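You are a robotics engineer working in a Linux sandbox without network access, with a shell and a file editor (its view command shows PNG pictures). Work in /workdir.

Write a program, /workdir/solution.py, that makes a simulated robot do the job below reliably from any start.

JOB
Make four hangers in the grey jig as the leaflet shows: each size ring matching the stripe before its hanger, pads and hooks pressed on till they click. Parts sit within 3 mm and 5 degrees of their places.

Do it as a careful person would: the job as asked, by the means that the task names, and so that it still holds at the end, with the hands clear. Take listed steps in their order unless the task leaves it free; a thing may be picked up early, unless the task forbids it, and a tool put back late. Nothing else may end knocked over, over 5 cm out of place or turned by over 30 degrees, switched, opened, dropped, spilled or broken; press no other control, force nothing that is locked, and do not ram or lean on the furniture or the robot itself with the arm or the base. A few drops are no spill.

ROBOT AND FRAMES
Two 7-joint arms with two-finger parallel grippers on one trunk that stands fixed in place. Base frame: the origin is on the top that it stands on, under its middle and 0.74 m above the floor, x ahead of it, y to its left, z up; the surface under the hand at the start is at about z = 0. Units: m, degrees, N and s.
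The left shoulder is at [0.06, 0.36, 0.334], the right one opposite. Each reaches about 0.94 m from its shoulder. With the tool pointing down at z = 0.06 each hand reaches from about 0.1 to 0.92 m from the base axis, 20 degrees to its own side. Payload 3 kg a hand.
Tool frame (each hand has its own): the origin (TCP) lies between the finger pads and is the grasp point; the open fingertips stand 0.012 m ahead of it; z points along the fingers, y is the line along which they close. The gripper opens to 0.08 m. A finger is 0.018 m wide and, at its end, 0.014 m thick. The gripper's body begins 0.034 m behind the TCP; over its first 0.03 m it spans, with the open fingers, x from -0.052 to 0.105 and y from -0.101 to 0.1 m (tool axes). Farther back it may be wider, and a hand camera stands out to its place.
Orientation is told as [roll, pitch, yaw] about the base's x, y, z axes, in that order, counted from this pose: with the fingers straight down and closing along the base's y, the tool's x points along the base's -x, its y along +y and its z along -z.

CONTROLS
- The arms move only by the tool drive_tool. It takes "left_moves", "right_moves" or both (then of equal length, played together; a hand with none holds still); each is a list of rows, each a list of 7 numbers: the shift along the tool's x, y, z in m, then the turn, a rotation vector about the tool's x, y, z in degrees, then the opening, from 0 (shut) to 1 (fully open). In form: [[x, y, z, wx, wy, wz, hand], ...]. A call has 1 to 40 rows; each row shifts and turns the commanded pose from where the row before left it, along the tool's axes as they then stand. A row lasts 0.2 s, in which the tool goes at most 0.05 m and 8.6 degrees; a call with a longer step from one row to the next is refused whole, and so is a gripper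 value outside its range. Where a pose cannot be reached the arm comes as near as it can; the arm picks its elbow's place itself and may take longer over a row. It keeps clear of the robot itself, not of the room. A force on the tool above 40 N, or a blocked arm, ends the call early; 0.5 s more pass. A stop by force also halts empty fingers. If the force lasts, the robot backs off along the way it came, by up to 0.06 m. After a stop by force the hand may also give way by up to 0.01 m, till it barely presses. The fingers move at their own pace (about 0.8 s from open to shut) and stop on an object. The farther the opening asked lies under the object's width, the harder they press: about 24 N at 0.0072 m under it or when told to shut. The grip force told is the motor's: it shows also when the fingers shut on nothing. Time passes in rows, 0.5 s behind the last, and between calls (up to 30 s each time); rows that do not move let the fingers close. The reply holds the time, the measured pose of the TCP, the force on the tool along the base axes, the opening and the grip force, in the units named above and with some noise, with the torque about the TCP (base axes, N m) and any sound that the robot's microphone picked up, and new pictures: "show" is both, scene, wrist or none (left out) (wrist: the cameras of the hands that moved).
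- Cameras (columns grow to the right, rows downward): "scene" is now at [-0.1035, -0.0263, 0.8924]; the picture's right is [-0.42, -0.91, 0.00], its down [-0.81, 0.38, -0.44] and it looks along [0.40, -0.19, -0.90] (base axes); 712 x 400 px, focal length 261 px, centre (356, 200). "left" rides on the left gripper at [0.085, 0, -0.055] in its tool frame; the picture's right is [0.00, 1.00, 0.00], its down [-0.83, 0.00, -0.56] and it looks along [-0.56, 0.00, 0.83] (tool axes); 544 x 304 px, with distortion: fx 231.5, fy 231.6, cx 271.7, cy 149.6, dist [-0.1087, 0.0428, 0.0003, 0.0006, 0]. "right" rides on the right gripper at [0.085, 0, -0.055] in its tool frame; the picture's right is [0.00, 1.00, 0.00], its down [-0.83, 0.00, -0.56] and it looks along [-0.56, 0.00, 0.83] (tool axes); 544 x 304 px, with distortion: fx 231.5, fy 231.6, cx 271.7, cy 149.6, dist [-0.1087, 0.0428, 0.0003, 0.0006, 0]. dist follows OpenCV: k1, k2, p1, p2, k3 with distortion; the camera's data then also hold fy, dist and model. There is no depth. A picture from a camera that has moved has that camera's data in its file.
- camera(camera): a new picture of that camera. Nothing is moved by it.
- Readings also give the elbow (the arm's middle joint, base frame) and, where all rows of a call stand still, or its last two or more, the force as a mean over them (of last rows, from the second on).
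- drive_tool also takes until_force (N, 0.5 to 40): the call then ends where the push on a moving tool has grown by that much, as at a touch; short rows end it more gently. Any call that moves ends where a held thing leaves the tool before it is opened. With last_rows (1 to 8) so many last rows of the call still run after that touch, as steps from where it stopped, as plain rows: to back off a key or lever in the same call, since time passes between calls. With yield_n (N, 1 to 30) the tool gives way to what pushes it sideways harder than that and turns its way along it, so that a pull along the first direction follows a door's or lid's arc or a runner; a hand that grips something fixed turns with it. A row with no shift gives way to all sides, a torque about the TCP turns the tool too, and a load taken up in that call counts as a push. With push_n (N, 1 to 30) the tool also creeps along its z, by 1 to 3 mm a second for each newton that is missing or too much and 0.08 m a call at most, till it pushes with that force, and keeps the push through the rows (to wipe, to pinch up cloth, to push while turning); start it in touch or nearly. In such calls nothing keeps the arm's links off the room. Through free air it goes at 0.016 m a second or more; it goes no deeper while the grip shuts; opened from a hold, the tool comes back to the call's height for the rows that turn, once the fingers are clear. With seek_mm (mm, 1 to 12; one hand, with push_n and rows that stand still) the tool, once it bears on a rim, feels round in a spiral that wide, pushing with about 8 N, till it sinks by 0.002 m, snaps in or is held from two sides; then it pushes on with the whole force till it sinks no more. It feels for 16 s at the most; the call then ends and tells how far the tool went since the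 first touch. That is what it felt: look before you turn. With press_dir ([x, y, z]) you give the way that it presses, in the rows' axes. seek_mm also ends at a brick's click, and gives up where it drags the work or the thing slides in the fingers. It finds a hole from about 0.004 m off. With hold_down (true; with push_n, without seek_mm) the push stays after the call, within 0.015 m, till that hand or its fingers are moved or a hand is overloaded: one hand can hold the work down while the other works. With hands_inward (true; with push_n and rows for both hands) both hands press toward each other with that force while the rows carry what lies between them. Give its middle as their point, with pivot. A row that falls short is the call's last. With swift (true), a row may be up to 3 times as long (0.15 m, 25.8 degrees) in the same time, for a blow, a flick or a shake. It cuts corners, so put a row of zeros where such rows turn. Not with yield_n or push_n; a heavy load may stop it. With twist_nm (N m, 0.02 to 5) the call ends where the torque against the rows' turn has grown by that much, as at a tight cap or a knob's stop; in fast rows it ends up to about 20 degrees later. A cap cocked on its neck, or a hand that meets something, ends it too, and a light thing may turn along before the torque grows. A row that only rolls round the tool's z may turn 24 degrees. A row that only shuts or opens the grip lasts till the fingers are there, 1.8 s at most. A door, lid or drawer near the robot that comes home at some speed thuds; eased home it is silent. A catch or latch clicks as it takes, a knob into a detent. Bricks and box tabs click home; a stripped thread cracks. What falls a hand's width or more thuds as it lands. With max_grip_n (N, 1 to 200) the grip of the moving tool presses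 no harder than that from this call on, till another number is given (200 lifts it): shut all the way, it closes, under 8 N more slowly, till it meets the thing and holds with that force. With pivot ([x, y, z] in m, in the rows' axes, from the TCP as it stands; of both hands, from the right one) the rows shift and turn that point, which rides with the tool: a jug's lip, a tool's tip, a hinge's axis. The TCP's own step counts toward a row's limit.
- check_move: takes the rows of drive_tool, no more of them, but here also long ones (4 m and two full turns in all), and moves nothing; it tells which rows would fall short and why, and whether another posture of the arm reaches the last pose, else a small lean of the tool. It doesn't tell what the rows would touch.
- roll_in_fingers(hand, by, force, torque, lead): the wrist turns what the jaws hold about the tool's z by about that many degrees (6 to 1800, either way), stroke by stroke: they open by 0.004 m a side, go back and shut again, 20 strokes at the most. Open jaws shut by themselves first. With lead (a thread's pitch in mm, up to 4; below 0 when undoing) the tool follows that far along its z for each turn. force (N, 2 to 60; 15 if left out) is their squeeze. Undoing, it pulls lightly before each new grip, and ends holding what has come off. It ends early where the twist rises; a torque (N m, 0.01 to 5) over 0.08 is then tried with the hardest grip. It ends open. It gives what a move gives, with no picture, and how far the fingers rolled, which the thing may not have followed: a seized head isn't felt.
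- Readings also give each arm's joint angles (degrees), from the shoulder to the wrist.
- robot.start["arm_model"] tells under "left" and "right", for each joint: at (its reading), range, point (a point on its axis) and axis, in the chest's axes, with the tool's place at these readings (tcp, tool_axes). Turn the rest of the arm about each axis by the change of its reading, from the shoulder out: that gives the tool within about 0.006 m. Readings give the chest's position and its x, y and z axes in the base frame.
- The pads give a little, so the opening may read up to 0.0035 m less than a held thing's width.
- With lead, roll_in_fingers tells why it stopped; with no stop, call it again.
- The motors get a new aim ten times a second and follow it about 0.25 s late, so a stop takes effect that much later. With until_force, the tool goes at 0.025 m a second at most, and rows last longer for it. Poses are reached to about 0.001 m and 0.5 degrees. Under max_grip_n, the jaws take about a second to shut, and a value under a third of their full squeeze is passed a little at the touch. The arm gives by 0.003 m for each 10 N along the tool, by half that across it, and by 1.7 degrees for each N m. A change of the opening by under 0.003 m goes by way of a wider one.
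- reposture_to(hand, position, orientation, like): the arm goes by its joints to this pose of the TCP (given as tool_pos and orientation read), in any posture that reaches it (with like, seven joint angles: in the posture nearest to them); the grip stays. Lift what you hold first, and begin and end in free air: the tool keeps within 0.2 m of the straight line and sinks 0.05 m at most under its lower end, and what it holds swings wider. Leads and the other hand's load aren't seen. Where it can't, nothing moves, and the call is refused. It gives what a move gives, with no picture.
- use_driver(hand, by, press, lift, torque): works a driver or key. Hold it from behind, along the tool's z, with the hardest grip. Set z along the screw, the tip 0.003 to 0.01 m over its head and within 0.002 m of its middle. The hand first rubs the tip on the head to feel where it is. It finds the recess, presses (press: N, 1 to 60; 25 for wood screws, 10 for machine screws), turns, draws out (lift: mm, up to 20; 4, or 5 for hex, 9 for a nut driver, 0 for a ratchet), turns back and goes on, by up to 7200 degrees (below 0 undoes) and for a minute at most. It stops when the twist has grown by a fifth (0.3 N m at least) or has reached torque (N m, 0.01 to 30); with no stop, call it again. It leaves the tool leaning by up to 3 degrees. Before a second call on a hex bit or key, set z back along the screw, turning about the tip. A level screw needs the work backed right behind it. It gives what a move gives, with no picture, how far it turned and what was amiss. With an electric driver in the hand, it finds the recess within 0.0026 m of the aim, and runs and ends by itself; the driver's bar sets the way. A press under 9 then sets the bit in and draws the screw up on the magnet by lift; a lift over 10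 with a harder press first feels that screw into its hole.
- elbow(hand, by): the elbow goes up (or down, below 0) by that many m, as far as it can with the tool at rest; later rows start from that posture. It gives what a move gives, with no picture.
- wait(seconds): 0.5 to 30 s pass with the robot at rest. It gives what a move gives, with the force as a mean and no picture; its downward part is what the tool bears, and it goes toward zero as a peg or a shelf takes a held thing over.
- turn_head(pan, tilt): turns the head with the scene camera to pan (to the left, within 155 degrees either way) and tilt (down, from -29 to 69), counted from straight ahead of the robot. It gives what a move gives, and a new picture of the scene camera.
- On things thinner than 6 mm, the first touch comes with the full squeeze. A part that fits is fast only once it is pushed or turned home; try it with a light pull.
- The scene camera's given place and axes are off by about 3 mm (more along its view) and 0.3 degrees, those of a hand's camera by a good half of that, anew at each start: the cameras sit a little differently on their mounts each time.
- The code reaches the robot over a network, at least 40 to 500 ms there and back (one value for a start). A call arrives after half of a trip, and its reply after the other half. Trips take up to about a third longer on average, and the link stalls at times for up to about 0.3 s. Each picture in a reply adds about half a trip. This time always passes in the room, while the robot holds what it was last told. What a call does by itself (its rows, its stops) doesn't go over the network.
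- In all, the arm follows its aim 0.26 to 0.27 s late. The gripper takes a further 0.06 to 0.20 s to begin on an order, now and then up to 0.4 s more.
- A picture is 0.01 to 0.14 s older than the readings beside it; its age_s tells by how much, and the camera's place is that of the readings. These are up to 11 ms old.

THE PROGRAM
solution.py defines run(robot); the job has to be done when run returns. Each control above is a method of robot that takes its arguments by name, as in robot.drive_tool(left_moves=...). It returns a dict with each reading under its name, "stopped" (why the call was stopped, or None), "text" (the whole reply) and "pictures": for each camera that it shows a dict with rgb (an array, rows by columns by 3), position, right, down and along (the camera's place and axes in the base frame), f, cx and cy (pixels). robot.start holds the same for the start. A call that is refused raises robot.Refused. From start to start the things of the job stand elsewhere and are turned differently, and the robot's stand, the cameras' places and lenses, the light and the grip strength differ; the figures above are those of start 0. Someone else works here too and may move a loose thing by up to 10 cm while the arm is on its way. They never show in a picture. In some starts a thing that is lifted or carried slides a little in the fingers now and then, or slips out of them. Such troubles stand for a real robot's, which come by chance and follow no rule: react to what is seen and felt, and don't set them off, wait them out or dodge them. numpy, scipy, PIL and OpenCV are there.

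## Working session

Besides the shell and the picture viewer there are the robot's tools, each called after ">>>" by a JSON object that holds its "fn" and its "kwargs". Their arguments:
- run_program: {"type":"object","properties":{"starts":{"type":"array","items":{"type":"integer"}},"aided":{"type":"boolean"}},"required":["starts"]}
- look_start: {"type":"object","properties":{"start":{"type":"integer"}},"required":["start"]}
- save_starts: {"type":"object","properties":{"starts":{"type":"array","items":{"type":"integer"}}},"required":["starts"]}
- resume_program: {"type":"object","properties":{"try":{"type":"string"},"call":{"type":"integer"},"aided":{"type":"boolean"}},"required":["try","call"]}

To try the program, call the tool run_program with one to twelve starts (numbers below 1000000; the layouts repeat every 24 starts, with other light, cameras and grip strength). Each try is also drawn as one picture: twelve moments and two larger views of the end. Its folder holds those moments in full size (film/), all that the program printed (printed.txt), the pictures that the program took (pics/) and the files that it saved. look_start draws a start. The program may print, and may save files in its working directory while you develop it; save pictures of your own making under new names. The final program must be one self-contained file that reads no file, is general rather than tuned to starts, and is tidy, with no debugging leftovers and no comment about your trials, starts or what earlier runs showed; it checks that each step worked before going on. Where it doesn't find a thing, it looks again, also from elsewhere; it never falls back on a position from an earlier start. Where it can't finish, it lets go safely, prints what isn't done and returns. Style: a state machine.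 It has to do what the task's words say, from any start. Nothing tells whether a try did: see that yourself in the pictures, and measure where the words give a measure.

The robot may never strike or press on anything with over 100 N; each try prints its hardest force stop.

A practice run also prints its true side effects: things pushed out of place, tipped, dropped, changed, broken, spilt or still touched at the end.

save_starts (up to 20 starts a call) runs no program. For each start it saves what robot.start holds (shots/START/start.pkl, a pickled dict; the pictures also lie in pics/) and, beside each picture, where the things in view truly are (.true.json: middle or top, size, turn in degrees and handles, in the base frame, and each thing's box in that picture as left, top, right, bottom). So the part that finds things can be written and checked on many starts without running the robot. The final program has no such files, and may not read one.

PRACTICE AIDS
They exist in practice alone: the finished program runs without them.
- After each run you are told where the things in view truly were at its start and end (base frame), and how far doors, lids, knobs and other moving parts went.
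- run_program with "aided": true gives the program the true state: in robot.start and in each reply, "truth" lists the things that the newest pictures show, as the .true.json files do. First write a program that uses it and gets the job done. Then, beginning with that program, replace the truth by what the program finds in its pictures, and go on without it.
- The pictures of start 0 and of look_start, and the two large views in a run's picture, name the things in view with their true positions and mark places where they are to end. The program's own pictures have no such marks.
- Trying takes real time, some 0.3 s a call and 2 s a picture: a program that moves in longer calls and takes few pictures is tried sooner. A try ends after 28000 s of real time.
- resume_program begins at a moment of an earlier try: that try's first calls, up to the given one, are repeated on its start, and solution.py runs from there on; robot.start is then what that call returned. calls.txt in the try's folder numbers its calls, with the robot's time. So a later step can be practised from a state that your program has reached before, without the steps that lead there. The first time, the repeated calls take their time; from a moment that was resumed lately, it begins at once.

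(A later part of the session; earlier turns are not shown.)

```bash
cd /workdir && cat src/m_arm.py; tail -5 runs/039_start242/calls.txt; grep -c . runs/039_start242/calls.txt
```

```text
# -------------------------------------------------------------------------------------------------------- arms

FULL_OPENING = 0.08
TRAVEL_GAP = 0.012
HINDMOST = -0.15
PARKED = np.array([-35.0, -62, 0, 150, 0, 96, 0])


class Trouble(Exception):
    """A step that did not go as planned."""


def sweep(start, goal):
    """The postures of a move by the joints, at small steps."""
    return np.linspace(start, goal, int(abs(goal - start).max() / 2.5) + 2)


class Arm:
    """One arm with its gripper and camera: it plans its own postures and paths and carries them out."""

    def __init__(self, robot, side, kinematics, world):
        self.robot, self.side, self.kinematics, self.world = robot, side, kinematics, world
        self.lens = Lens()
        self.other = None
        self.held = self.hold = self.held_width = None
        self.opening = FULL_OPENING
        self.way_back, self.barred, self.clicks = [], [], 0
        self.read(robot.start)

    def read(self, reply):
        axes = Rotation.from_euler("xyz", reply[f"{self.side}_orientation"], degrees=True).as_matrix() @ DOWN
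        self.tool = pose(reply[f"{self.side}_tool_pos"], axes)
        self.joints = np.array(reply[f"{self.side}_joint angles"], float)
        self.width, self.force = reply[f"{self.side}_width"], reply[f"{self.side}_wrist_force"]
        self.clicks += "snap" in reply.get("heard", "")
        return reply

    def look(self):
        """Takes a picture. The camera's pose tells the tool's more exactly than the readings do."""
        view = View(self.robot.camera(camera=self.side)["pictures"][self.side], self.lens)
        self.tool = view.told @ inverse(CAMERA_MOUNT)
        view.blockers.append(hand_at(self.tool, self.width, with_palm=False))
        return view

    # Planning.

    def within(self, world):
        """A stand-in for this arm, to plan with in a changed world."""
        arm = copy.copy(self)
        arm.world = world
        return arm

    def ball_table(self, part, hold):
        if part is None:
            return BALLS
        balls = PART_BALLS[part.kind]
        return np.vstack([BALLS, np.column_stack([np.full(len(balls), 7), to_world(hold, balls[:, :3]), balls[:, 3]])])

    def gaps(self, postures, which, part=None, hold=None, beside=None):
        """The room that each posture leaves, with a part in the hand and the other arm in a given posture."""
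        balls = self.kinematics.balls(postures, self.ball_table(part, hold))
        other = self.other.kinematics.balls(PARKED if beside is None else beside)
        return np.minimum.reduce([self.world.gaps(balls[:, which], part), ball_gap(balls, other) - 2 * SELF_ROOM,
                                  ball_gap(balls[:, UPPER_BALLS], balls[:, OUTER_BALLS]) - 1.5 * SELF_ROOM,
                                  ball_gap(balls[:, FOREARM_BALLS], balls[:, HAND_BALLS]) + TRAVEL_GAP,
                                  balls[:, HAND_BALLS, 0].min(1) - HINDMOST])

    def strain(self, postures):
        """A cost that grows near the joints' limits, with a low elbow, a twisted arm and a wrist bent backward."""
        limits = (12 / np.maximum(self.kinematics.slack(postures), 0.1)).sum(-1)
        bent_back = np.maximum(-postures[..., 5], 0) / 8
        return limits + bent_back + ((postures[..., [1, 2, 4]] / (70, 55, 80)) ** (2, 4, 2)).sum(-1)

    def is_barred(self, posture):
        return any(abs(posture - barred).max() < 12 for barred in self.barred)

    def way_out(self, frames, near, part=None, hold=None):
        """The cost of straight moves through tool frames out to free air and back, and the posture out there."""
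        postures = self.kinematics.postures(frames[0])
        costs = self.strain(postures) + abs(postures - near).max(1) / 120
        order = np.argsort(costs)[:60:2]
        if not len(order):
            return np.inf, None
        for index in order[self.gaps(postures[order], LINK_BALLS, part, hold) > TRAVEL_GAP][:12:3]:
            out = self.kinematics.follow(postures[index], frames[1:])
            if (out is None or not self.kinematics.is_plain(out).all() or self.is_barred(out[-1])
                    or self.gaps(out, LINK_BALLS, part, hold).min() < TRAVEL_GAP
                    or self.gaps(out[-1], MOVING_BALLS, part, hold)[0] < TRAVEL_GAP + 0.002):
                continue
            back = self.kinematics.follow(out[-1], frames[-2::-1])
            if back is not None and self.gaps(back, LINK_BALLS, part, hold).min() > 0.8 * TRAVEL_GAP:
                path = np.vstack([out, back])
                haste = abs(np.diff(path, axis=0)).max() / 6
                return costs[index] + self.strain(path).max() - self.strain(path[0]) + haste, out[-1]
        return np.inf, None

    def is_clear(self, path, over_table=False):
        """Whether a path leaves room to travel. It may begin with less, and may have to stay above the table."""
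        places = self.kinematics.frames(path)[:, 7, :3, 3]
        if over_table:
            overhang = self.world.overhang(places)
            if overhang.max() > max(overhang[0], overhang[-1], -0.04) + 0.005:
                return False
        gaps = self.gaps(path, MOVING_BALLS, self.held, self.hold, self.other.joints)
        return (gaps >= np.minimum(TRAVEL_GAP, gaps[0] - 0.002 + 0.1 * norm(places - places[0]))).all()

    def is_roomy(self, posture):
        return (self.kinematics.is_plain(posture)
                and self.gaps(posture, MOVING_BALLS, self.held, self.hold, self.other.joints)[0] > TRAVEL_GAP + 0.002)

    def waypoints(self, goal):
        """Postures above both ends of a journey, above its middle, and drawn in toward the shoulder."""
        ends = [self.joints, goal]
        tools = [self.kinematics.tool(end) for end in ends]
        halfway = self.kinematics.tool(np.mean(ends, 0))
        middle = pose((tools[0][:3, 3] + tools[1][:3, 3]) / 2, halfway[:3, :3])
        starts = list(zip(ends, tools)) + [(np.mean(ends, 0), middle), (np.mean(ends, 0), halfway)]
        paths = [self.kinematics.follow(joints, [shifted(tool, by)]) for joints, tool in starts
                 for by in (0.05 * Z, 0.12 * Z, 0.05 * (Z - X), 0.12 * (Z - X), -0.1 * X, -0.2 * X)]
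        found = [path[-1] for path in paths if path is not None]
        found += [np.r_[end[0] + end[2], PARKED[1:6], last] for end in ends for last in (end[6], 0)] + [PARKED]
        return [joints for joints in found if self.strain(joints) < 10 and self.is_roomy(joints)]

    def detour(self, goal):
        """Postures along a winding way, found by growing random trails from both ends of a journey till two meet."""
        random = np.random.default_rng(0)
        trails, others = [[self.joints]], [[goal]]
        for _ in range(1200):
            trails, others = others, trails
            trail = trails[random.integers(len(trails))]
            nearest = min(others, key=lambda other: norm(other[-1] - trail[-1]))
            step = (trail[-1] + random.random() ** 2 * (nearest[-1] - trail[-1])
                    + random.normal(0, random.uniform(4, 20), 7))
            if self.is_roomy(step) and self.is_clear(sweep(trail[-1], step)):
                trails.append(trail + [step])
                if self.is_clear(sweep(nearest[-1], step)):
                    return trails[-1][1:] + nearest[1:]
        return []

    def route(self, goal, over_table=False, winding=False):
        """The shortest list of postures that leads to a goal through free air, or None."""
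        if self.is_clear(sweep(self.joints, goal), over_table):
            return [goal]
        nodes = np.array([self.joints, goal] + self.waypoints(goal) + (self.detour(goal) if winding else []))
        effort = 50 + abs(nodes[:, None] - nodes).max(2) + 0.2 * abs(nodes[:, None] - nodes).sum(2)
        queue, reached = [(0, 0, [0])], set()
        while queue:
            _, spent, trail = heapq.heappop(queue)
            last = trail[-1]
            if last in reached or len(trail) > 1 and not self.is_clear(sweep(*nodes[trail[-2:]]), over_table):
                continue
            if last == 1:
                return list(nodes[trail[1:]])
            reached.add(last)
            for node in set(range(len(nodes))) - reached:
                total = spent + effort[last, node]
                heapq.heappush(queue, (total + effort[node, 1] * (node != 1), total, trail + [node]))
        return None

    # Moving.

    def bar(self, posture, why):
        """Keeps later plans away from a posture that turned out to be of no use."""
        self.barred.append(posture)
        return Trouble(f"the {self.side} arm {why}")

    def travel(self, goal):
        """Goes to a posture through free air. A held part stays above the table where that is possible.

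        A leg that the robot does not take is halved. As a leg may end in another posture than was asked for,
        each is checked from where the arm really is. The journey ends early if a held part slips.
        """
        legs = [goal] * (abs(goal - self.joints).max() > 0.3).item()
        for count in range(40):
            if not legs or self.grip_has_changed:
                return
            if count == 0 or not self.is_clear(sweep(self.joints, legs[0])):
                legs = ((self.held and self.route(goal, over_table=True))
                        or self.route(goal) or self.route(goal, winding=True))
            if not legs:
                break
            short = abs(legs[0] - self.joints).max() < 25
            if (short or self.is_direct(legs[0])) and self.swing(legs[0]) or short and self.slide(legs[0]):
                legs.pop(0)
            elif short:
                break
            else:
                legs.insert(0, (self.joints + legs[0]) / 2)
        raise self.bar(goal, "has no free path")

    def is_direct(self, goal):
        """Whether a move by the joints keeps the tool near the straight line, and does not tip a held part about."""
        tools = self.kinematics.frames(np.linspace(self.joints, goal, 20))[:, 7]
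        places, ups = tools[:, :3, 3], tools[:, 2, :3]
        return (norm(places - np.linspace(places[0], places[-1], 20)).max() < 0.17
                and places[:, 2].min() > places[[0, -1], 2].min() - 0.04
                and not (self.held and norm(ups - np.linspace(ups[0], ups[-1], 20)).max() > 0.15))

    def swing(self, goal):
        """A move by the joints. Returns whether the robot took it."""
        tool = self.kinematics.tool(goal)
        angles = Rotation.from_matrix(tool[:3, :3] @ DOWN).as_euler("xyz", degrees=True)
        try:
            reply = self.read(self.robot.reposture_to(hand=self.side, position=tool[:3, 3].tolist(),
                                                      orientation=angles.tolist(), like=goal.tolist()))
        except self.robot.Refused:
            return False
        if reply["stopped"]:
            raise Trouble(reply["stopped"])
        return True

    def slide(self, goal):
        """A straight move in place of a short one by the joints. Returns whether it could be made."""
        frames = [self.kinematics.tool(goal)]
        path = self.kinematics.follow(self.joints, frames)
        possible = path is not None and self.is_clear(path) and self.can_glide(frames)
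        if possible:
            self.glide(frames)
        return possible

    def park(self):
        if abs(self.joints - PARKED).max() > 5:
            self.travel(PARKED)

    def rows(self, frames, steps):
        rows, here = [], self.tool
        for frame, step in zip(frames, np.broadcast_to(steps, len(frames))):
            shift, rotation = frame[:3, 3] - here[:3, 3], spin_of(inverse(here) @ frame)
            count = min(int(max(norm(shift) / step, np.degrees(norm(rotation)) / 8)) + 1, 40 // len(frames))
            for k in range(count):
                axes = here[:3, :3] @ spin(rotation * k / count)
                rows.append([*(shift @ axes / count), *(np.degrees(rotation) / count), self.opening / FULL_OPENING])
            here = frame
        return np.array(rows).tolist()

    def drive(self, rows, **options):
        try:
            return self.read(self.robot.drive_tool(**{f"{self.side}_moves": rows}, **options))
        except self.robot.Refused as refusal:
            raise Trouble(f"a move of the {self.side} hand was refused: {refusal}") from refusal

    def can_glide(self, frames):
        return "every row is in reach" in self.robot.check_move(**{f"{self.side}_moves": self.rows(frames, 0.03)})

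    def glide(self, frames, step=0.03):
        """Straight moves through free air."""
        reply = self.drive(self.rows(frames, step))
        if reply["stopped"] or norm(self.tool[:3, 3] - frames[-1][:3, 3]) > 0.015:
            raise Trouble(reply["stopped"] or f"the {self.side} hand fell short")

    def withdraw(self):
        """Goes back out to free air the way that the hand came in."""
        frames, self.way_back = [frame for frame in self.way_back if frame[2, 3] > self.tool[2, 3] + MM], []
        if frames:
            self.glide(frames, 0.02)

    def feel(self, frames, force, steps=0.005):
        """Slow straight moves that end at a touch. Returns whether the hand got all the way."""
        self.drive(self.rows(frames, steps), until_force=force)
        return norm(self.tool[:3, 3] - frames[-1][:3, 3]) < 0.003

    def ease_to(self, frame):
        """A slow straight move, slower still at its end. A thing that it touches is given more room from then on."""
        for force in (4, 3):
            gap = frame[:3, 3] - self.tool[:3, 3]
            if self.feel([shifted(frame, -unit(gap) * min(norm(gap), 0.004)), frame], force, (force * 0.0012, 0.0015)):
                return
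        if norm(self.tool[:3, 3] - frame[:3, 3]) > 0.005:
            min(self.world.things(self.held), key=hand_at(self.tool, self.width).gap).margin += MM
            raise Trouble(f"the {self.side} hand met something")

    def stay(self, count=1, **options):
        return self.drive([[0, 0, 0, 0, 0, 0, self.opening / FULL_OPENING]] * count, **options)

    def set_fingers(self, opening, force=200):
        self.opening = min(opening, FULL_OPENING)
        self.stay(max_grip_n=force)

    def load(self):
        """The weight on the hand; a high one is measured again over some time."""
        if self.force[2] < -1.5:
            self.read(self.robot.wait(seconds=1))
        return -self.force[2]

    def take(self, part, hold):
        self.held, self.hold, self.held_width = part, hold, self.width

    def let_go(self, opening):
        self.set_fingers(opening)
        self.held = None

    def put_down(self):
        """Lowers the held part where it is till it touches, and lets it go."""
        part, self.way_back = self.held, self.way_back or [self.tool]
        self.feel([shifted(self.tool, -replace(part, frame=self.tool @ self.hold).bottom * Z)], 2, 0.003)
        part.frame = self.tool @ self.hold
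        self.let_go(self.width + 0.01)
        self.withdraw()

    @property
    def grip_has_changed(self):
        return self.held is not None and abs(self.width - self.held_width) > 0.0025

    def aim(self, target, distance, unlike=(), yaws=range(0, 360, 30), pitches=(0, 17, 34, 55), hidden_by=()):
        """The cost and posture of the best view of a target from another side than the given views."""
        best = (np.inf, None)
        options = []
        marks = target + 0.008 * np.vstack([X, -X, Y, -Y, Z])
        for yaw, pitch in itertools.product(yaws, pitches):
            tool = pose(target, tool_axes(yaw, pitch)) @ pose(-to_world(CAMERA_MOUNT, distance * Z))
            eye = (tool @ CAMERA_MOUNT)[:3, 3]
            apart = min([angle_between(eye - target, view.eye - target) for view in unlike], default=90)
            hidden = np.any([thing.hides(eye, marks) for thing in hidden_by], axis=0).mean()
            cost = max(0, 45 - apart) / 5 + 20 * hidden + max(0, 30 - angle_between(eye - target, Z)) / 20
            options.append((cost, norm(spin_of(inverse(self.tool) @ tool)), tool))
        for cost, turning, tool in sorted(options, key=lambda option: option[0] + option[1] / 3):
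            if cost + turning / 3 + 2 > best[0]:
                break
            effort, posture = self.way_out([tool], self.joints)
            best = min(best, (cost + effort, posture), key=lambda option: option[0])
        return best

    def view(self, target, distances, **wishes):
        """Takes a picture of a target from a good place, if there is one: a list of one view or none."""
        for _ in range(3):
            best = (np.inf, None)
            for distance in distances:
                if best[0] > 8:
                    best = min(best, self.aim(target, distance, **wishes), key=lambda option: option[0])
            if best[1] is None:
                break
            with suppress(Trouble):
                self.travel(best[1])
                return [self.look()]
        return []


842 1570.2 s reposture_to
843 1570.4 s camera
844 1572.4 s reposture_to
845 1572.5 s camera
846 1578.1 s reposture_to
846
```

```bash
cd /workdir && sed -n 1,420p src/z_job.py
```

```text
# ------------------------------------------------------------------------------------------------------- the job

@dataclass
class Fitting:
    """How a kind of part goes into its seat: how deep, the force of a touch, and the pushes to try till it clicks."""
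    depth: float
    touch: float
    presses: tuple = ()


FITTINGS = {"body": Fitting(0.011, 5), "pad": Fitting(0.015, 4, (15, 19, 24, 29)),
            "ring": Fitting(0.024, 3), "hook": Fitting(0.012, 3, (15, 19, 24))}
SURVEY_PLACES = ((-0.13, 0.1), (0.09, 0.1), (0.09, 0.3), (0.09, 0.5), (-0.13, 0.5), (-0.13, 0.3))
MOST_SETBACKS, MOST_SEARCHES = 60, 3


def leaflet_seats(jig, colours):
    """All seats in the leaflet's order: bodies, pads, rings, hooks. Hanger 1 is the farthest."""
    hangers = list(enumerate(zip(JIG_SLOTS[::-1], colours[::-1]), 1))
    return [Seat(f"{kind} of hanger {number}", (kind, colour if kind == "ring" else ""), jig @ slot @ place)
            for kind, places in (("body", [pose()]), ("pad", PAD_SEATS), ("ring", [RING_SEAT]), ("hook", [HOOK_SEAT]))
            for number, (slot, colour) in hangers for place in places]


def urgency(part):
    """Parts that are seen clearly go first, and hooks that lie, as they need the most room in the jig.

    So do bodies that lean, as they may weigh on others. The nearest body is the handiest for sweeping, so it is kept.
    """
    if part.kind == "body":
        return part.certainty / 3 + min(part.tilt, 40) / 30 + part.middle[0]
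    return part.certainty + (part.kind == "hook") * min(part.tilt, 40) / 30


class Job:
    """The state machine. Each state is a method that returns the next state; a Trouble leads to the state recover."""

    def __init__(self, robot):
        self.robot = robot
        models = {side: Kinematics(side, robot.start) for side in ("left", "right")}
        self.world = World([model.shoulder for model in models.values()])
        self.arms = [Arm(robot, side, model, self.world) for side, model in models.items()]
        self.arms[0].other, self.arms[1].other = self.arms[::-1]
        self.seats, self.setbacks, self.tried_grasps, self.swept, self.searches = [], [], [], [], 0
        self.part = self.arm = self.grasp = self.picking = self.placing = None
        self.jig_was_pushed = False

    def run(self, state):
        while state:
            try:
                state = state()
            except Trouble as trouble:
                print(f"Setback in {state.__name__}: {trouble}")
                self.setbacks.append(self.part.middle if self.part else np.zeros(3))
                state = self.recover if len(self.setbacks) < MOST_SETBACKS else self.finish

    # What the states share.

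    @property
    def due_seats(self):
        """The open seats of the leaflet's first unfinished step."""
        empty = [seat for seat in self.seats if not seat.part]
        return [seat for seat in empty if seat.name[0] == empty[0].name[0]]

    def seats_for(self, part):
        return [seat for seat in self.due_seats if seat.name == part.name]

    def setbacks_at(self, part):
        return sum(1 for place in self.setbacks if norm((place - part.middle)[:2]) < 0.02)

    def arms_for(self, place):
        return sorted(self.arms, key=lambda arm: abs(norm((place - arm.kinematics.shoulder)[:2]) - 0.4))

    def jig_views(self, arm, height):
        """An arm's pictures of the jig from three sides."""
        arm.other.park()
        target, side = to_world(self.world.jig.frame, height * Z), np.sign(arm.kinematics.shoulder[1])
        return [view for yaw in (-90, -170, -10)
                for view in arm.view(target, (0.23, 0.3), yaws=side * yaw + np.r_[0, -20, 20], pitches=(15, 25, 34))]

    def table_views(self):
        """Each arm's pictures of the jig and of its own half of the table; from other sides with each search."""
        views, jig = [], self.world.jig.frame
        for arm, side in zip(self.arms, (1, -1)):
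            views += self.jig_views(arm, STRIPE_Z)
            yaws = side * (np.array([0, -30, 30]) + (0, -70, 70)[self.searches % 3])
            for x, y in SURVEY_PLACES:
                pitches = (34, 45) if x < 0 else (34,)
                tries = (arm.view(to_world(jig, (x + ahead, side * y, 0)), (0.3,), yaws=yaws, pitches=pitches)
                         for ahead in (0, 0.04, 0.08))
                views += next(filter(None, tries), [])
        return views

    def close_view(self, part, views):
        """One more picture of a part, from another side than the given ones."""
        for arm in self.arms_for(part.middle):
            arm.other.park()
            screens = self.world.screens(part.middle, part)
            found = arm.view(part.middle, (0.19, 0.23, 0.27), unlike=views, hidden_by=screens)
            if found:
                return found
        return []

    def examine(self, sought):
        """Looks closely at a part from two sides, or from more till its pose is clear. Returns it as it is seen."""
        views = []
        for _ in range(4):
            views += self.close_view(sought, views)
            if len(views) > 1:
                update_parts(self.world, views[-3:], sought.middle)
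                near = [part for part in self.world.parts
                        if part.name == sought.name and not part.fitted and norm(part.middle - sought.middle) < 0.025]
                sought = min(near, key=lambda part: norm(part.middle - sought.middle), default=sought)
                is_clear = sought.certainty > (PERHAPS if sought.kind == "body" else SURE)
                if near and is_clear and (sought.tilt < 5 or len(views) > 2):
                    break
        if len(views) < 2 or sought not in self.world.parts:
            raise Trouble(f"no {sought.kind} is to be seen where it was")
        return sought

    def goals(self, make_goals, places):
        """The goals of the chosen part for any grasp. They cost more for a grasp like one that has failed."""
        def goals_for(grasp):
            failures = sum(norm(bad.point - grasp.point) < 0.01 and np.sum((bad.tool * grasp.tool)[:3, :3]) > 2.9
                           for bad in self.tried_grasps)
            return [(cost + 2 * failures, tool, seat) for cost, tool, seat in make_goals(self.part, grasp, places)]
        return goals_for

    def adopt(self, plan):
        """Takes on a plan for the chosen part's transfer, if there is one."""
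        if plan:
            self.arm, self.grasp, self.picking, self.placing = plan
        return bool(plan)

    def turn_to(self, hindrance):
        """Chooses a part that is in the chosen part's way in its stead, if there is one that may yet be moved."""
        if not hindrance or self.setbacks_at(hindrance) > 3:
            return False
        self.setbacks.append(self.part.middle)
        self.part = hindrance
        return True

    @property
    def cornered(self):
        """The parts that lie too near an arm's column, as far as the chosen part can be used to slide them out."""
        return [part for part in self.world.parts if self.part.kind == "body" and part.kind != "body"
                and norm(self.world.off_columns(part.middle)) < CORNERED and self.setbacks_at(part) < 3]

    @property
    def stuck(self):
        """The cornered parts that no hand could take firmly, even with nothing in its way."""
        cleared = self.world.without(*self.world.loose_parts)
        return [part for part in self.cornered if not can_take(self.arms, cleared, part)]

    def strokes_for(self, parts, world, reaches=FULL_REACHES):
        return [stroke for part in parts for stroke in strokes(world, self.part, part, reaches)]

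    def check_hold(self, has_failed=False):
        """Makes sure that the part is still in the fingers, and takes note if it has swung or slid there."""
        arm, part = self.arm, self.part
        part.frame = arm.tool @ arm.hold
        if arm.width < 0.002:
            raise Trouble(f"the {part.kind} slipped out of the fingers")
        slid_far = arm.grip_has_changed
        in_doubt = has_failed or abs(arm.width - arm.held_width) > 0.00025
        if in_doubt or arm.width < 0.009:
            slides = np.arange(0, part.shape.radius / 3, 0.003) if in_doubt else [0]
            swings = np.arange(-3, 4) * (3 if part.kind == "body" else 6) if has_failed and part.kind != "pad" else [0]
            arm.take(part, inverse(arm.tool) @ seen_in_hand(part, arm.tool, arm.look(), slides, swings).frame)
        if slid_far:
            raise Trouble(f"the {part.kind} slid in the fingers")

    def check_jig(self):
        """Measures the jig again, as it stands loose, and moves the seats with it. Returns the pictures."""
        views, jig = self.jig_views(self.arms_for(self.world.jig.middle)[0], 0.05), self.world.jig.frame
        stripes, fitted = Thing("stripes", STRIPES, jig), [seat.part for seat in self.seats if seat.part]
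        fit(stripes, views, fitted, creases=False, **ON_THE_LEVEL)
        if edge_support(stripes, views, fitted) > 0.6:
            self.world.jig.frame = stripes.frame
            for rider in self.seats + fitted:
                rider.frame = stripes.frame @ inverse(jig) @ rider.frame
        self.jig_was_pushed = False
        return views

    def check_seat(self, seat, views):
        """Makes sure that a part without a click sits in its seat, with a closer look where the views leave doubt."""
        if presence(seat.part, views, self.world) < 0.45:
            self.check_jig()
            views = self.close_view(seat.part, [])
            views += self.close_view(seat.part, views)
            if views and max(presence(seat.part, [view], self.world) for view in views) < 0.33:
                self.part, seat.part, self.part.fitted = seat.part, None, False
                raise Trouble(f"the {seat.label} is not in its place")

    def go_in(self, way):
        """From free air to just above a contact."""
        arm, frames = self.arm, way.frames[-2::-1]
        path = arm.kinematics.follow(arm.joints, frames)
        if path is None or arm.gaps(path, LINK_BALLS, arm.held, arm.hold).min() < 0 or not arm.can_glide(frames):
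            raise arm.bar(way.posture, "cannot reach down")
        arm.way_back = way.frames[-2:]
        arm.ease_to(frames[0])

    @property
    def goal(self):
        """The frame that the part is to have at the end of its transfer."""
        return self.placing.frames[0] @ self.grasp.hold

    # The states.

    def find_station(self):
        from_head = (self.robot.turn_head(pan=pan, tilt=62)["pictures"]["scene"] for pan in (0, 40, -40))
        from_hands = (self.robot.camera(camera=arm.side)["pictures"][arm.side] for arm in self.arms)
        pictures = itertools.chain([self.robot.start["pictures"]["scene"]], from_head, from_hands)
        found = next(filter(None, (find_jig([View(picture, Lens())]) for picture in pictures)), None)
        if not found:
            return self.finish
        self.world.set_jig(found[0])
        self.world.room.append(Thing("wall", CLUTTER, found[0]))
        return self.survey

    def survey(self):
        """Measures the jig, the cameras and the boards, and finds the parts."""
        self.arms[0].park()
        views = self.table_views()
        found = find_jig([view for view in views if norm(view.eye - self.world.jig.middle) < 0.25])
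        jig = calibrate(found[0], views) if found else None
        if jig is None:
            self.searches += 1
            raise Trouble("the jig's stripes are not clear in the pictures")
        for arm in self.arms:
            balance_colours(jig, [view for view in views if view.lens is arm.lens])
        self.world.set_jig(jig)
        self.world.boards = find_boards(jig, views)
        self.seats = leaflet_seats(jig, found[1])
        update_parts(self.world, views)
        return self.choose

    def search(self):
        """Looks over the whole table again for parts that are missing."""
        self.searches += 1
        update_parts(self.world, self.table_views())
        return self.choose

    def choose(self):
        """Takes a part for the step that is due."""
        if not self.due_seats:
            return self.final_check
        parts = [part for part in self.world.loose_parts if self.seats_for(part) and self.setbacks_at(part) < 8]
        astray = self.part and self.world.missing(self.part.name) and not self.part.fitted
        if not parts or astray and not self.searches:
            return self.search if self.searches < MOST_SEARCHES else self.finish
        self.part = max(parts, key=lambda part: urgency(part) - self.setbacks_at(part))
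        return self.inspect

    def inspect(self):
        self.part = self.examine(self.part)
        return self.plan_sweep if self.cornered else self.plan

    def plan_sweep(self):
        """On its way to the jig a body frees the parts that a hand could hardly get at. For the last, room is made."""
        arms, world, body = self.arms_for(self.part.middle), self.world, self.part
        movable = [part for part in world.loose_parts if part.kind != "body" and part not in self.cornered]
        stuck = self.stuck if len(self.due_seats) == 1 else []
        for parts, reaches in ((self.cornered, FULL_REACHES), (stuck, SHORT_REACHES)):
            goals = self.goals(stroke_goals, self.strokes_for(parts, world, reaches))
            if self.adopt(plan_transfer(arms, world, body, goals)):
                return self.pick
            goals = self.goals(stroke_goals, self.strokes_for(stuck, world.without(*movable), reaches))
            if self.turn_to(in_the_way(arms, world, body, goals, movable)):
                return self.inspect
        return self.plan

    def plan(self):
        """Straight into a seat if that can be done. Else the part, or what is in its way, first goes to a free spot."""
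        arms, world, part = self.arms_for(self.part.middle), self.world, self.part
        movable = world.without(part).loose_parts
        for ends, goals in ((2, self.goals(seat_goals, self.seats_for(part))),
                            (1, self.goals(spot_goals, world.free_spots(part)))):
            if self.adopt(plan_transfer(arms, world, part, goals)):
                return self.pick
            if self.turn_to(in_the_way(arms, world, part, goals, movable, ends)):
                return self.inspect
        raise Trouble(f"there is no way to take the {part.kind}")

    def pick(self):
        """Grips the part, after a last look at it. A rough grasp is light, so that the part does not shoot out."""
        arm, part, grasp = self.arm, self.part, self.grasp
        arm.other.park()
        arm.travel(self.picking.posture)
        arm.set_fingers(self.picking.opening)
        self.go_in(self.picking)
        if presence(part, [arm.look()], self.world) < 0.28 - 0.15 * self.setbacks_at(part):
            raise Trouble(f"the {part.kind} is not where it was")
        self.tried_grasps.append(grasp)
        arm.ease_to(grasp.tool)
        arm.set_fingers(0, 6 if grasp.rough else 200)
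        if arm.width < 0.002 or not grasp.rough and abs(arm.width + 0.0008 - grasp.width) > 0.002:
            arm.set_fingers(self.picking.opening)
            raise Trouble(f"the fingers did not close on the {part.kind} as planned")
        error = inverse(arm.tool) @ grasp.tool
        arm.take(part, pose(error[:3, 3] * (X + Z), spin(spin_of(error) * Y)) @ grasp.hold)
        return self.lift

    def lift(self):
        """Lifts the part gently, so that nothing comes along with it. One that is jammed aslant is set straight."""
        arm, part, above = self.arm, self.part, self.picking.frames[1]
        if not arm.feel([above], 3) and not arm.feel([above], 1.5) or arm.load() > 2.5:
            straight = pose(part.frame[:3, 3], (settled(part, self.world) if part.tilt < 25 else part).frame[:3, :3])
            low = straight @ inverse(arm.hold)
            arm.feel([self.grasp.tool, low], 12)
            arm.way_back = [pose(frame[:3, 3] + (low - self.grasp.tool)[:3, 3], low[:3, :3]) for frame in arm.way_back]
            arm.feel([shifted(low, 0.025 * Z)], 8)
            if arm.load() > 2.5:
                arm.feel([low], 12)
                arm.let_go(self.picking.opening)
                raise Trouble(f"the {part.kind} is stuck")
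        arm.withdraw()
        return self.carry

    def carry(self):
        if self.placing.stroke:
            self.setbacks.append(self.placing.stroke.part.middle)
        self.arm.travel(self.placing.posture)
        self.check_hold()
        self.go_in(self.placing)
        self.check_hold()
        return self.insert if self.placing.seat else self.sweep if self.placing.stroke else self.set_down

    def sweep(self):
        """Slides a cornered part out with the end of the held body."""
        arm, part = self.arm, self.placing.stroke.part
        end, start, _ = (frame @ inverse(arm.hold) for frame in self.placing.stroke.frames)
        arm.ease_to(start)
        arm.feel([end], 4)
        gone = (arm.tool - start)[:3, 3] * (X + Y)
        part.frame = shifted(part.frame, gone - RUN_UP * unit(gone))
        self.swept.append(part)
        arm.glide([start], 0.01)
        arm.withdraw()
        return self.replan

    def insert(self):
        """Lowers the part till it touches, feels for the way in if it bears on a rim, and pushes it home."""
        arm, fitting, up = self.arm, FITTINGS[self.part.kind], self.goal[:3, 2]
        clicks = arm.clicks
        for spiral in (4, 6):
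            home = self.goal @ inverse(arm.hold)
            start = shifted(home, (fitting.depth + 0.008) * up)
            down = (-up @ home[:3, :3]).tolist()
            arm.feel([start], 6)
            arm.feel([start, shifted(home, -0.005 * up)], fitting.touch, 0.002)
            if (arm.tool - home)[:3, 3] @ up > 0.0025:
                arm.stay(3, seek_mm=spiral, push_n=10, press_dir=down)
                self.jig_was_pushed |= spiral > 4 or norm((arm.tool - home)[:2, 3]) > 0.002
            is_in = (arm.tool - home)[:3, 3] @ up < 0.55 * fitting.depth
            for force in fitting.presses:
                if is_in and arm.clicks == clicks and not arm.grip_has_changed:
                    arm.stay(8, push_n=force, press_dir=down)
            if arm.clicks > clicks if fitting.presses else is_in:
                self.placing.seat.part, self.part.fitted, self.searches, self.world.reserved = self.part, True, 0, []
                return self.release
            arm.glide([shifted(arm.tool, (fitting.depth + 0.008) * up)], 0.005)
            self.check_hold(has_failed=True)
        raise Trouble(f"the {self.placing.seat.label} did not go home")

    def set_down(self):
        down = self.goal @ inverse(self.arm.hold)
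        self.arm.feel([shifted(down, 0.008 * Z)], 3)
        self.arm.feel([shifted(down, -0.004 * Z)], 2, 0.0008)
        self.setbacks.append(self.grasp.point)
        return self.release

    def release(self):
        arm, part = self.arm, self.part
        part.frame = self.goal if part.fitted else settled(replace(part, frame=arm.tool @ arm.hold), self.world).frame
        arm.let_go(self.placing.opening)
        arm.withdraw()
        if part.fitted and not FITTINGS[part.kind].presses:
            self.check_seat(self.placing.seat, [arm.look()])
        if self.jig_was_pushed:
            self.check_jig()
        return self.check_sweeps if part.kind == "body" and part.fitted else self.choose

    def check_sweeps(self):
        """Looks where the swept parts have got to. If one is stuck yet, the last body comes out of the jig again."""
        while self.swept:
            with suppress(Trouble):
                self.examine(self.swept.pop())
        if not self.seats_for(self.part) and self.stuck and self.setbacks_at(self.part) < 2:
            self.setbacks.append(self.part.middle)
            self.placing.seat.part, self.part.fitted = None, False
            return self.plan_sweep
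        return self.choose

    def recover(self):
        """Brings the hands back to free air, and takes note if a part has been lost from one."""
        arm, part = self.arm, self.part
        if arm and arm.held:
            arm.read(self.robot.wait(seconds=2))
        if arm and arm.held and arm.width < 0.002:
            part.frame = arm.tool @ arm.hold
            at_goal = norm((part.frame - self.goal)[:2, 3]) < 0.005
            part.frame = self.goal if at_goal else settled(part, self.world).frame
            arm.let_go(self.placing.opening)
        for hand in self.arms:
            hand.withdraw()
        if arm and arm.held:
            return self.replan
        if part in self.world.parts and not part.fitted and self.setbacks_at(part) < 2:
            return self.inspect
        return self.choose if self.seats else self.survey

    def replan(self):
        """A new goal for a part that is still held: its seat by another way, or a place where it can be taken anew."""
        arm, part = self.arm, self.part
        self.check_hold()
        grasp = self.grasp = replace(self.grasp, tool=arm.tool, frame=arm.tool @ arm.hold)
        hopeful = (part.kind == "body" or arm.is_barred(self.placing.posture)) and self.setbacks_at(part) < 3
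        choices = [stroke_goals(part, grasp, self.strokes_for(self.cornered, self.world)),
```

```bash
cd /workdir && sed -n 420,520p src/z_job.py; grep -n "def settled" -B2 -A28 src/*.py
```

```text
        choices = [stroke_goals(part, grasp, self.strokes_for(self.cornered, self.world)),
                   seat_goals(part, grasp, self.seats_for(part)) if hopeful else [],
                   spot_goals(part, grasp, self.world.free_spots(part))]
        placings = (plan_placing(arm, self.world, part, grasp, goals, arm.joints) for goals in choices)
        self.placing = next(filter(None, placings), self.picking)
        if not arm.is_barred(self.placing.posture):
            return self.carry
        arm.put_down()
        return self.inspect

    def final_check(self):
        """Looks at the finished hangers from three sides. All their other parts are locked to the bodies."""
        views = self.check_jig()
        for seat in self.seats:
            if seat.part.kind == "body":
                screens = self.world.screens(seat.part.middle, seat.part)
                self.check_seat(seat, best_views(seat.part.middle, views, screens))
        return self.finish

    def finish(self):
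        """Sets down what is still held, clears the hands and tells what is not done."""
        for arm in self.arms:
            with suppress(Trouble):
                if arm.held:
                    arm.put_down()
                arm.withdraw()
                arm.park()
        undone = [seat.label for seat in self.seats if not seat.part] if self.seats else ["the jig was not found"]
        print("Not done: " + ", ".join(undone) if undone else "All four hangers are made.")


def run(robot):
    job = Job(robot)
    job.run(job.find_station)
src/i_parts.py-228-
src/i_parts.py-229-
src/i_parts.py:230:def settled(part, world):
src/i_parts.py-231-    """The part as it comes to rest when it is let go just above a level place."""
src/i_parts.py-232-    up = max((part.frame[:3, :3] @ turn(X, tilt)[2] for tilt in REST_TILTS[part.kind]), key=lambda up: up[2])
src/i_parts.py-233-    tipping = pose(part.middle, turn(unit(np.cross(up, Z)), angle_between(up, Z))) @ pose(-part.middle)
src/i_parts.py-234-    part = replace(part, frame=tipping @ part.frame)
src/i_parts.py-235-    return replace(part, frame=shifted(part.frame, (world.floor(part.middle[None])[0] - part.bottom) * Z))
src/i_parts.py-236-
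src/i_parts.py-237-
src/i_parts.py-238-def judge(part, views, world, level):
src/i_parts.py-239-    """Fits a guess to the pictures and rates it. It has to rest on something, and likelier does so level."""
src/i_parts.py-240-    screens = world.screens(part.middle)
src/i_parts.py-241-    fit(part, views, screens, reaches=(3, 2, 1.5, 1), **(ON_THE_LEVEL if level else {}))
src/i_parts.py-242-    if not level:
src/i_parts.py-243-        rest = settled(part, world)
src/i_parts.py-244-        points, moved = (to_world(thing.frame, part.shape.points) for thing in (rest, part))
src/i_parts.py-245-        feet = points[points[:, 2] < rest.bottom + 2 * MM]
src/i_parts.py-246-        if (norm(points - moved).max() < 0.0045 and norm(spin_of(inverse(rest.frame) @ part.frame)) < 0.14
src/i_parts.py-247-                and np.mean(abs(world.floor(feet) - rest.bottom) < MM) > 0.9):
src/i_parts.py-248-            return judge(rest, views, world, level=True)
src/i_parts.py-249-    roughly_known = (world.room + world.mounts) * (part.kind == "body")
src/i_parts.py-250-    gap = min(max(part.gap(thing), 0 if thing in roughly_known else -1) for thing in world.near(part.middle, 0.2))
src/i_parts.py-251-    part.certainty = certainty(part, views, screens) * float(ramp(abs(gap), 0.012, 0.002)) * (1 if level else 0.92)
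src/i_parts.py-252-    if not level:
src/i_parts.py-253-        part.frame = shifted(part.frame, np.clip(-min(map(part.gap, world.supports)), 0, 0.003) * Z)
src/i_parts.py-254-    return part
src/i_parts.py-255-
src/i_parts.py-256-
src/i_parts.py-257-def seen_in_hand(part, tool, view, slides, swings):
src/i_parts.py-258-    """A held part as the hand's camera shows it. It may have slid down and swung by about one of the given amounts."""
```

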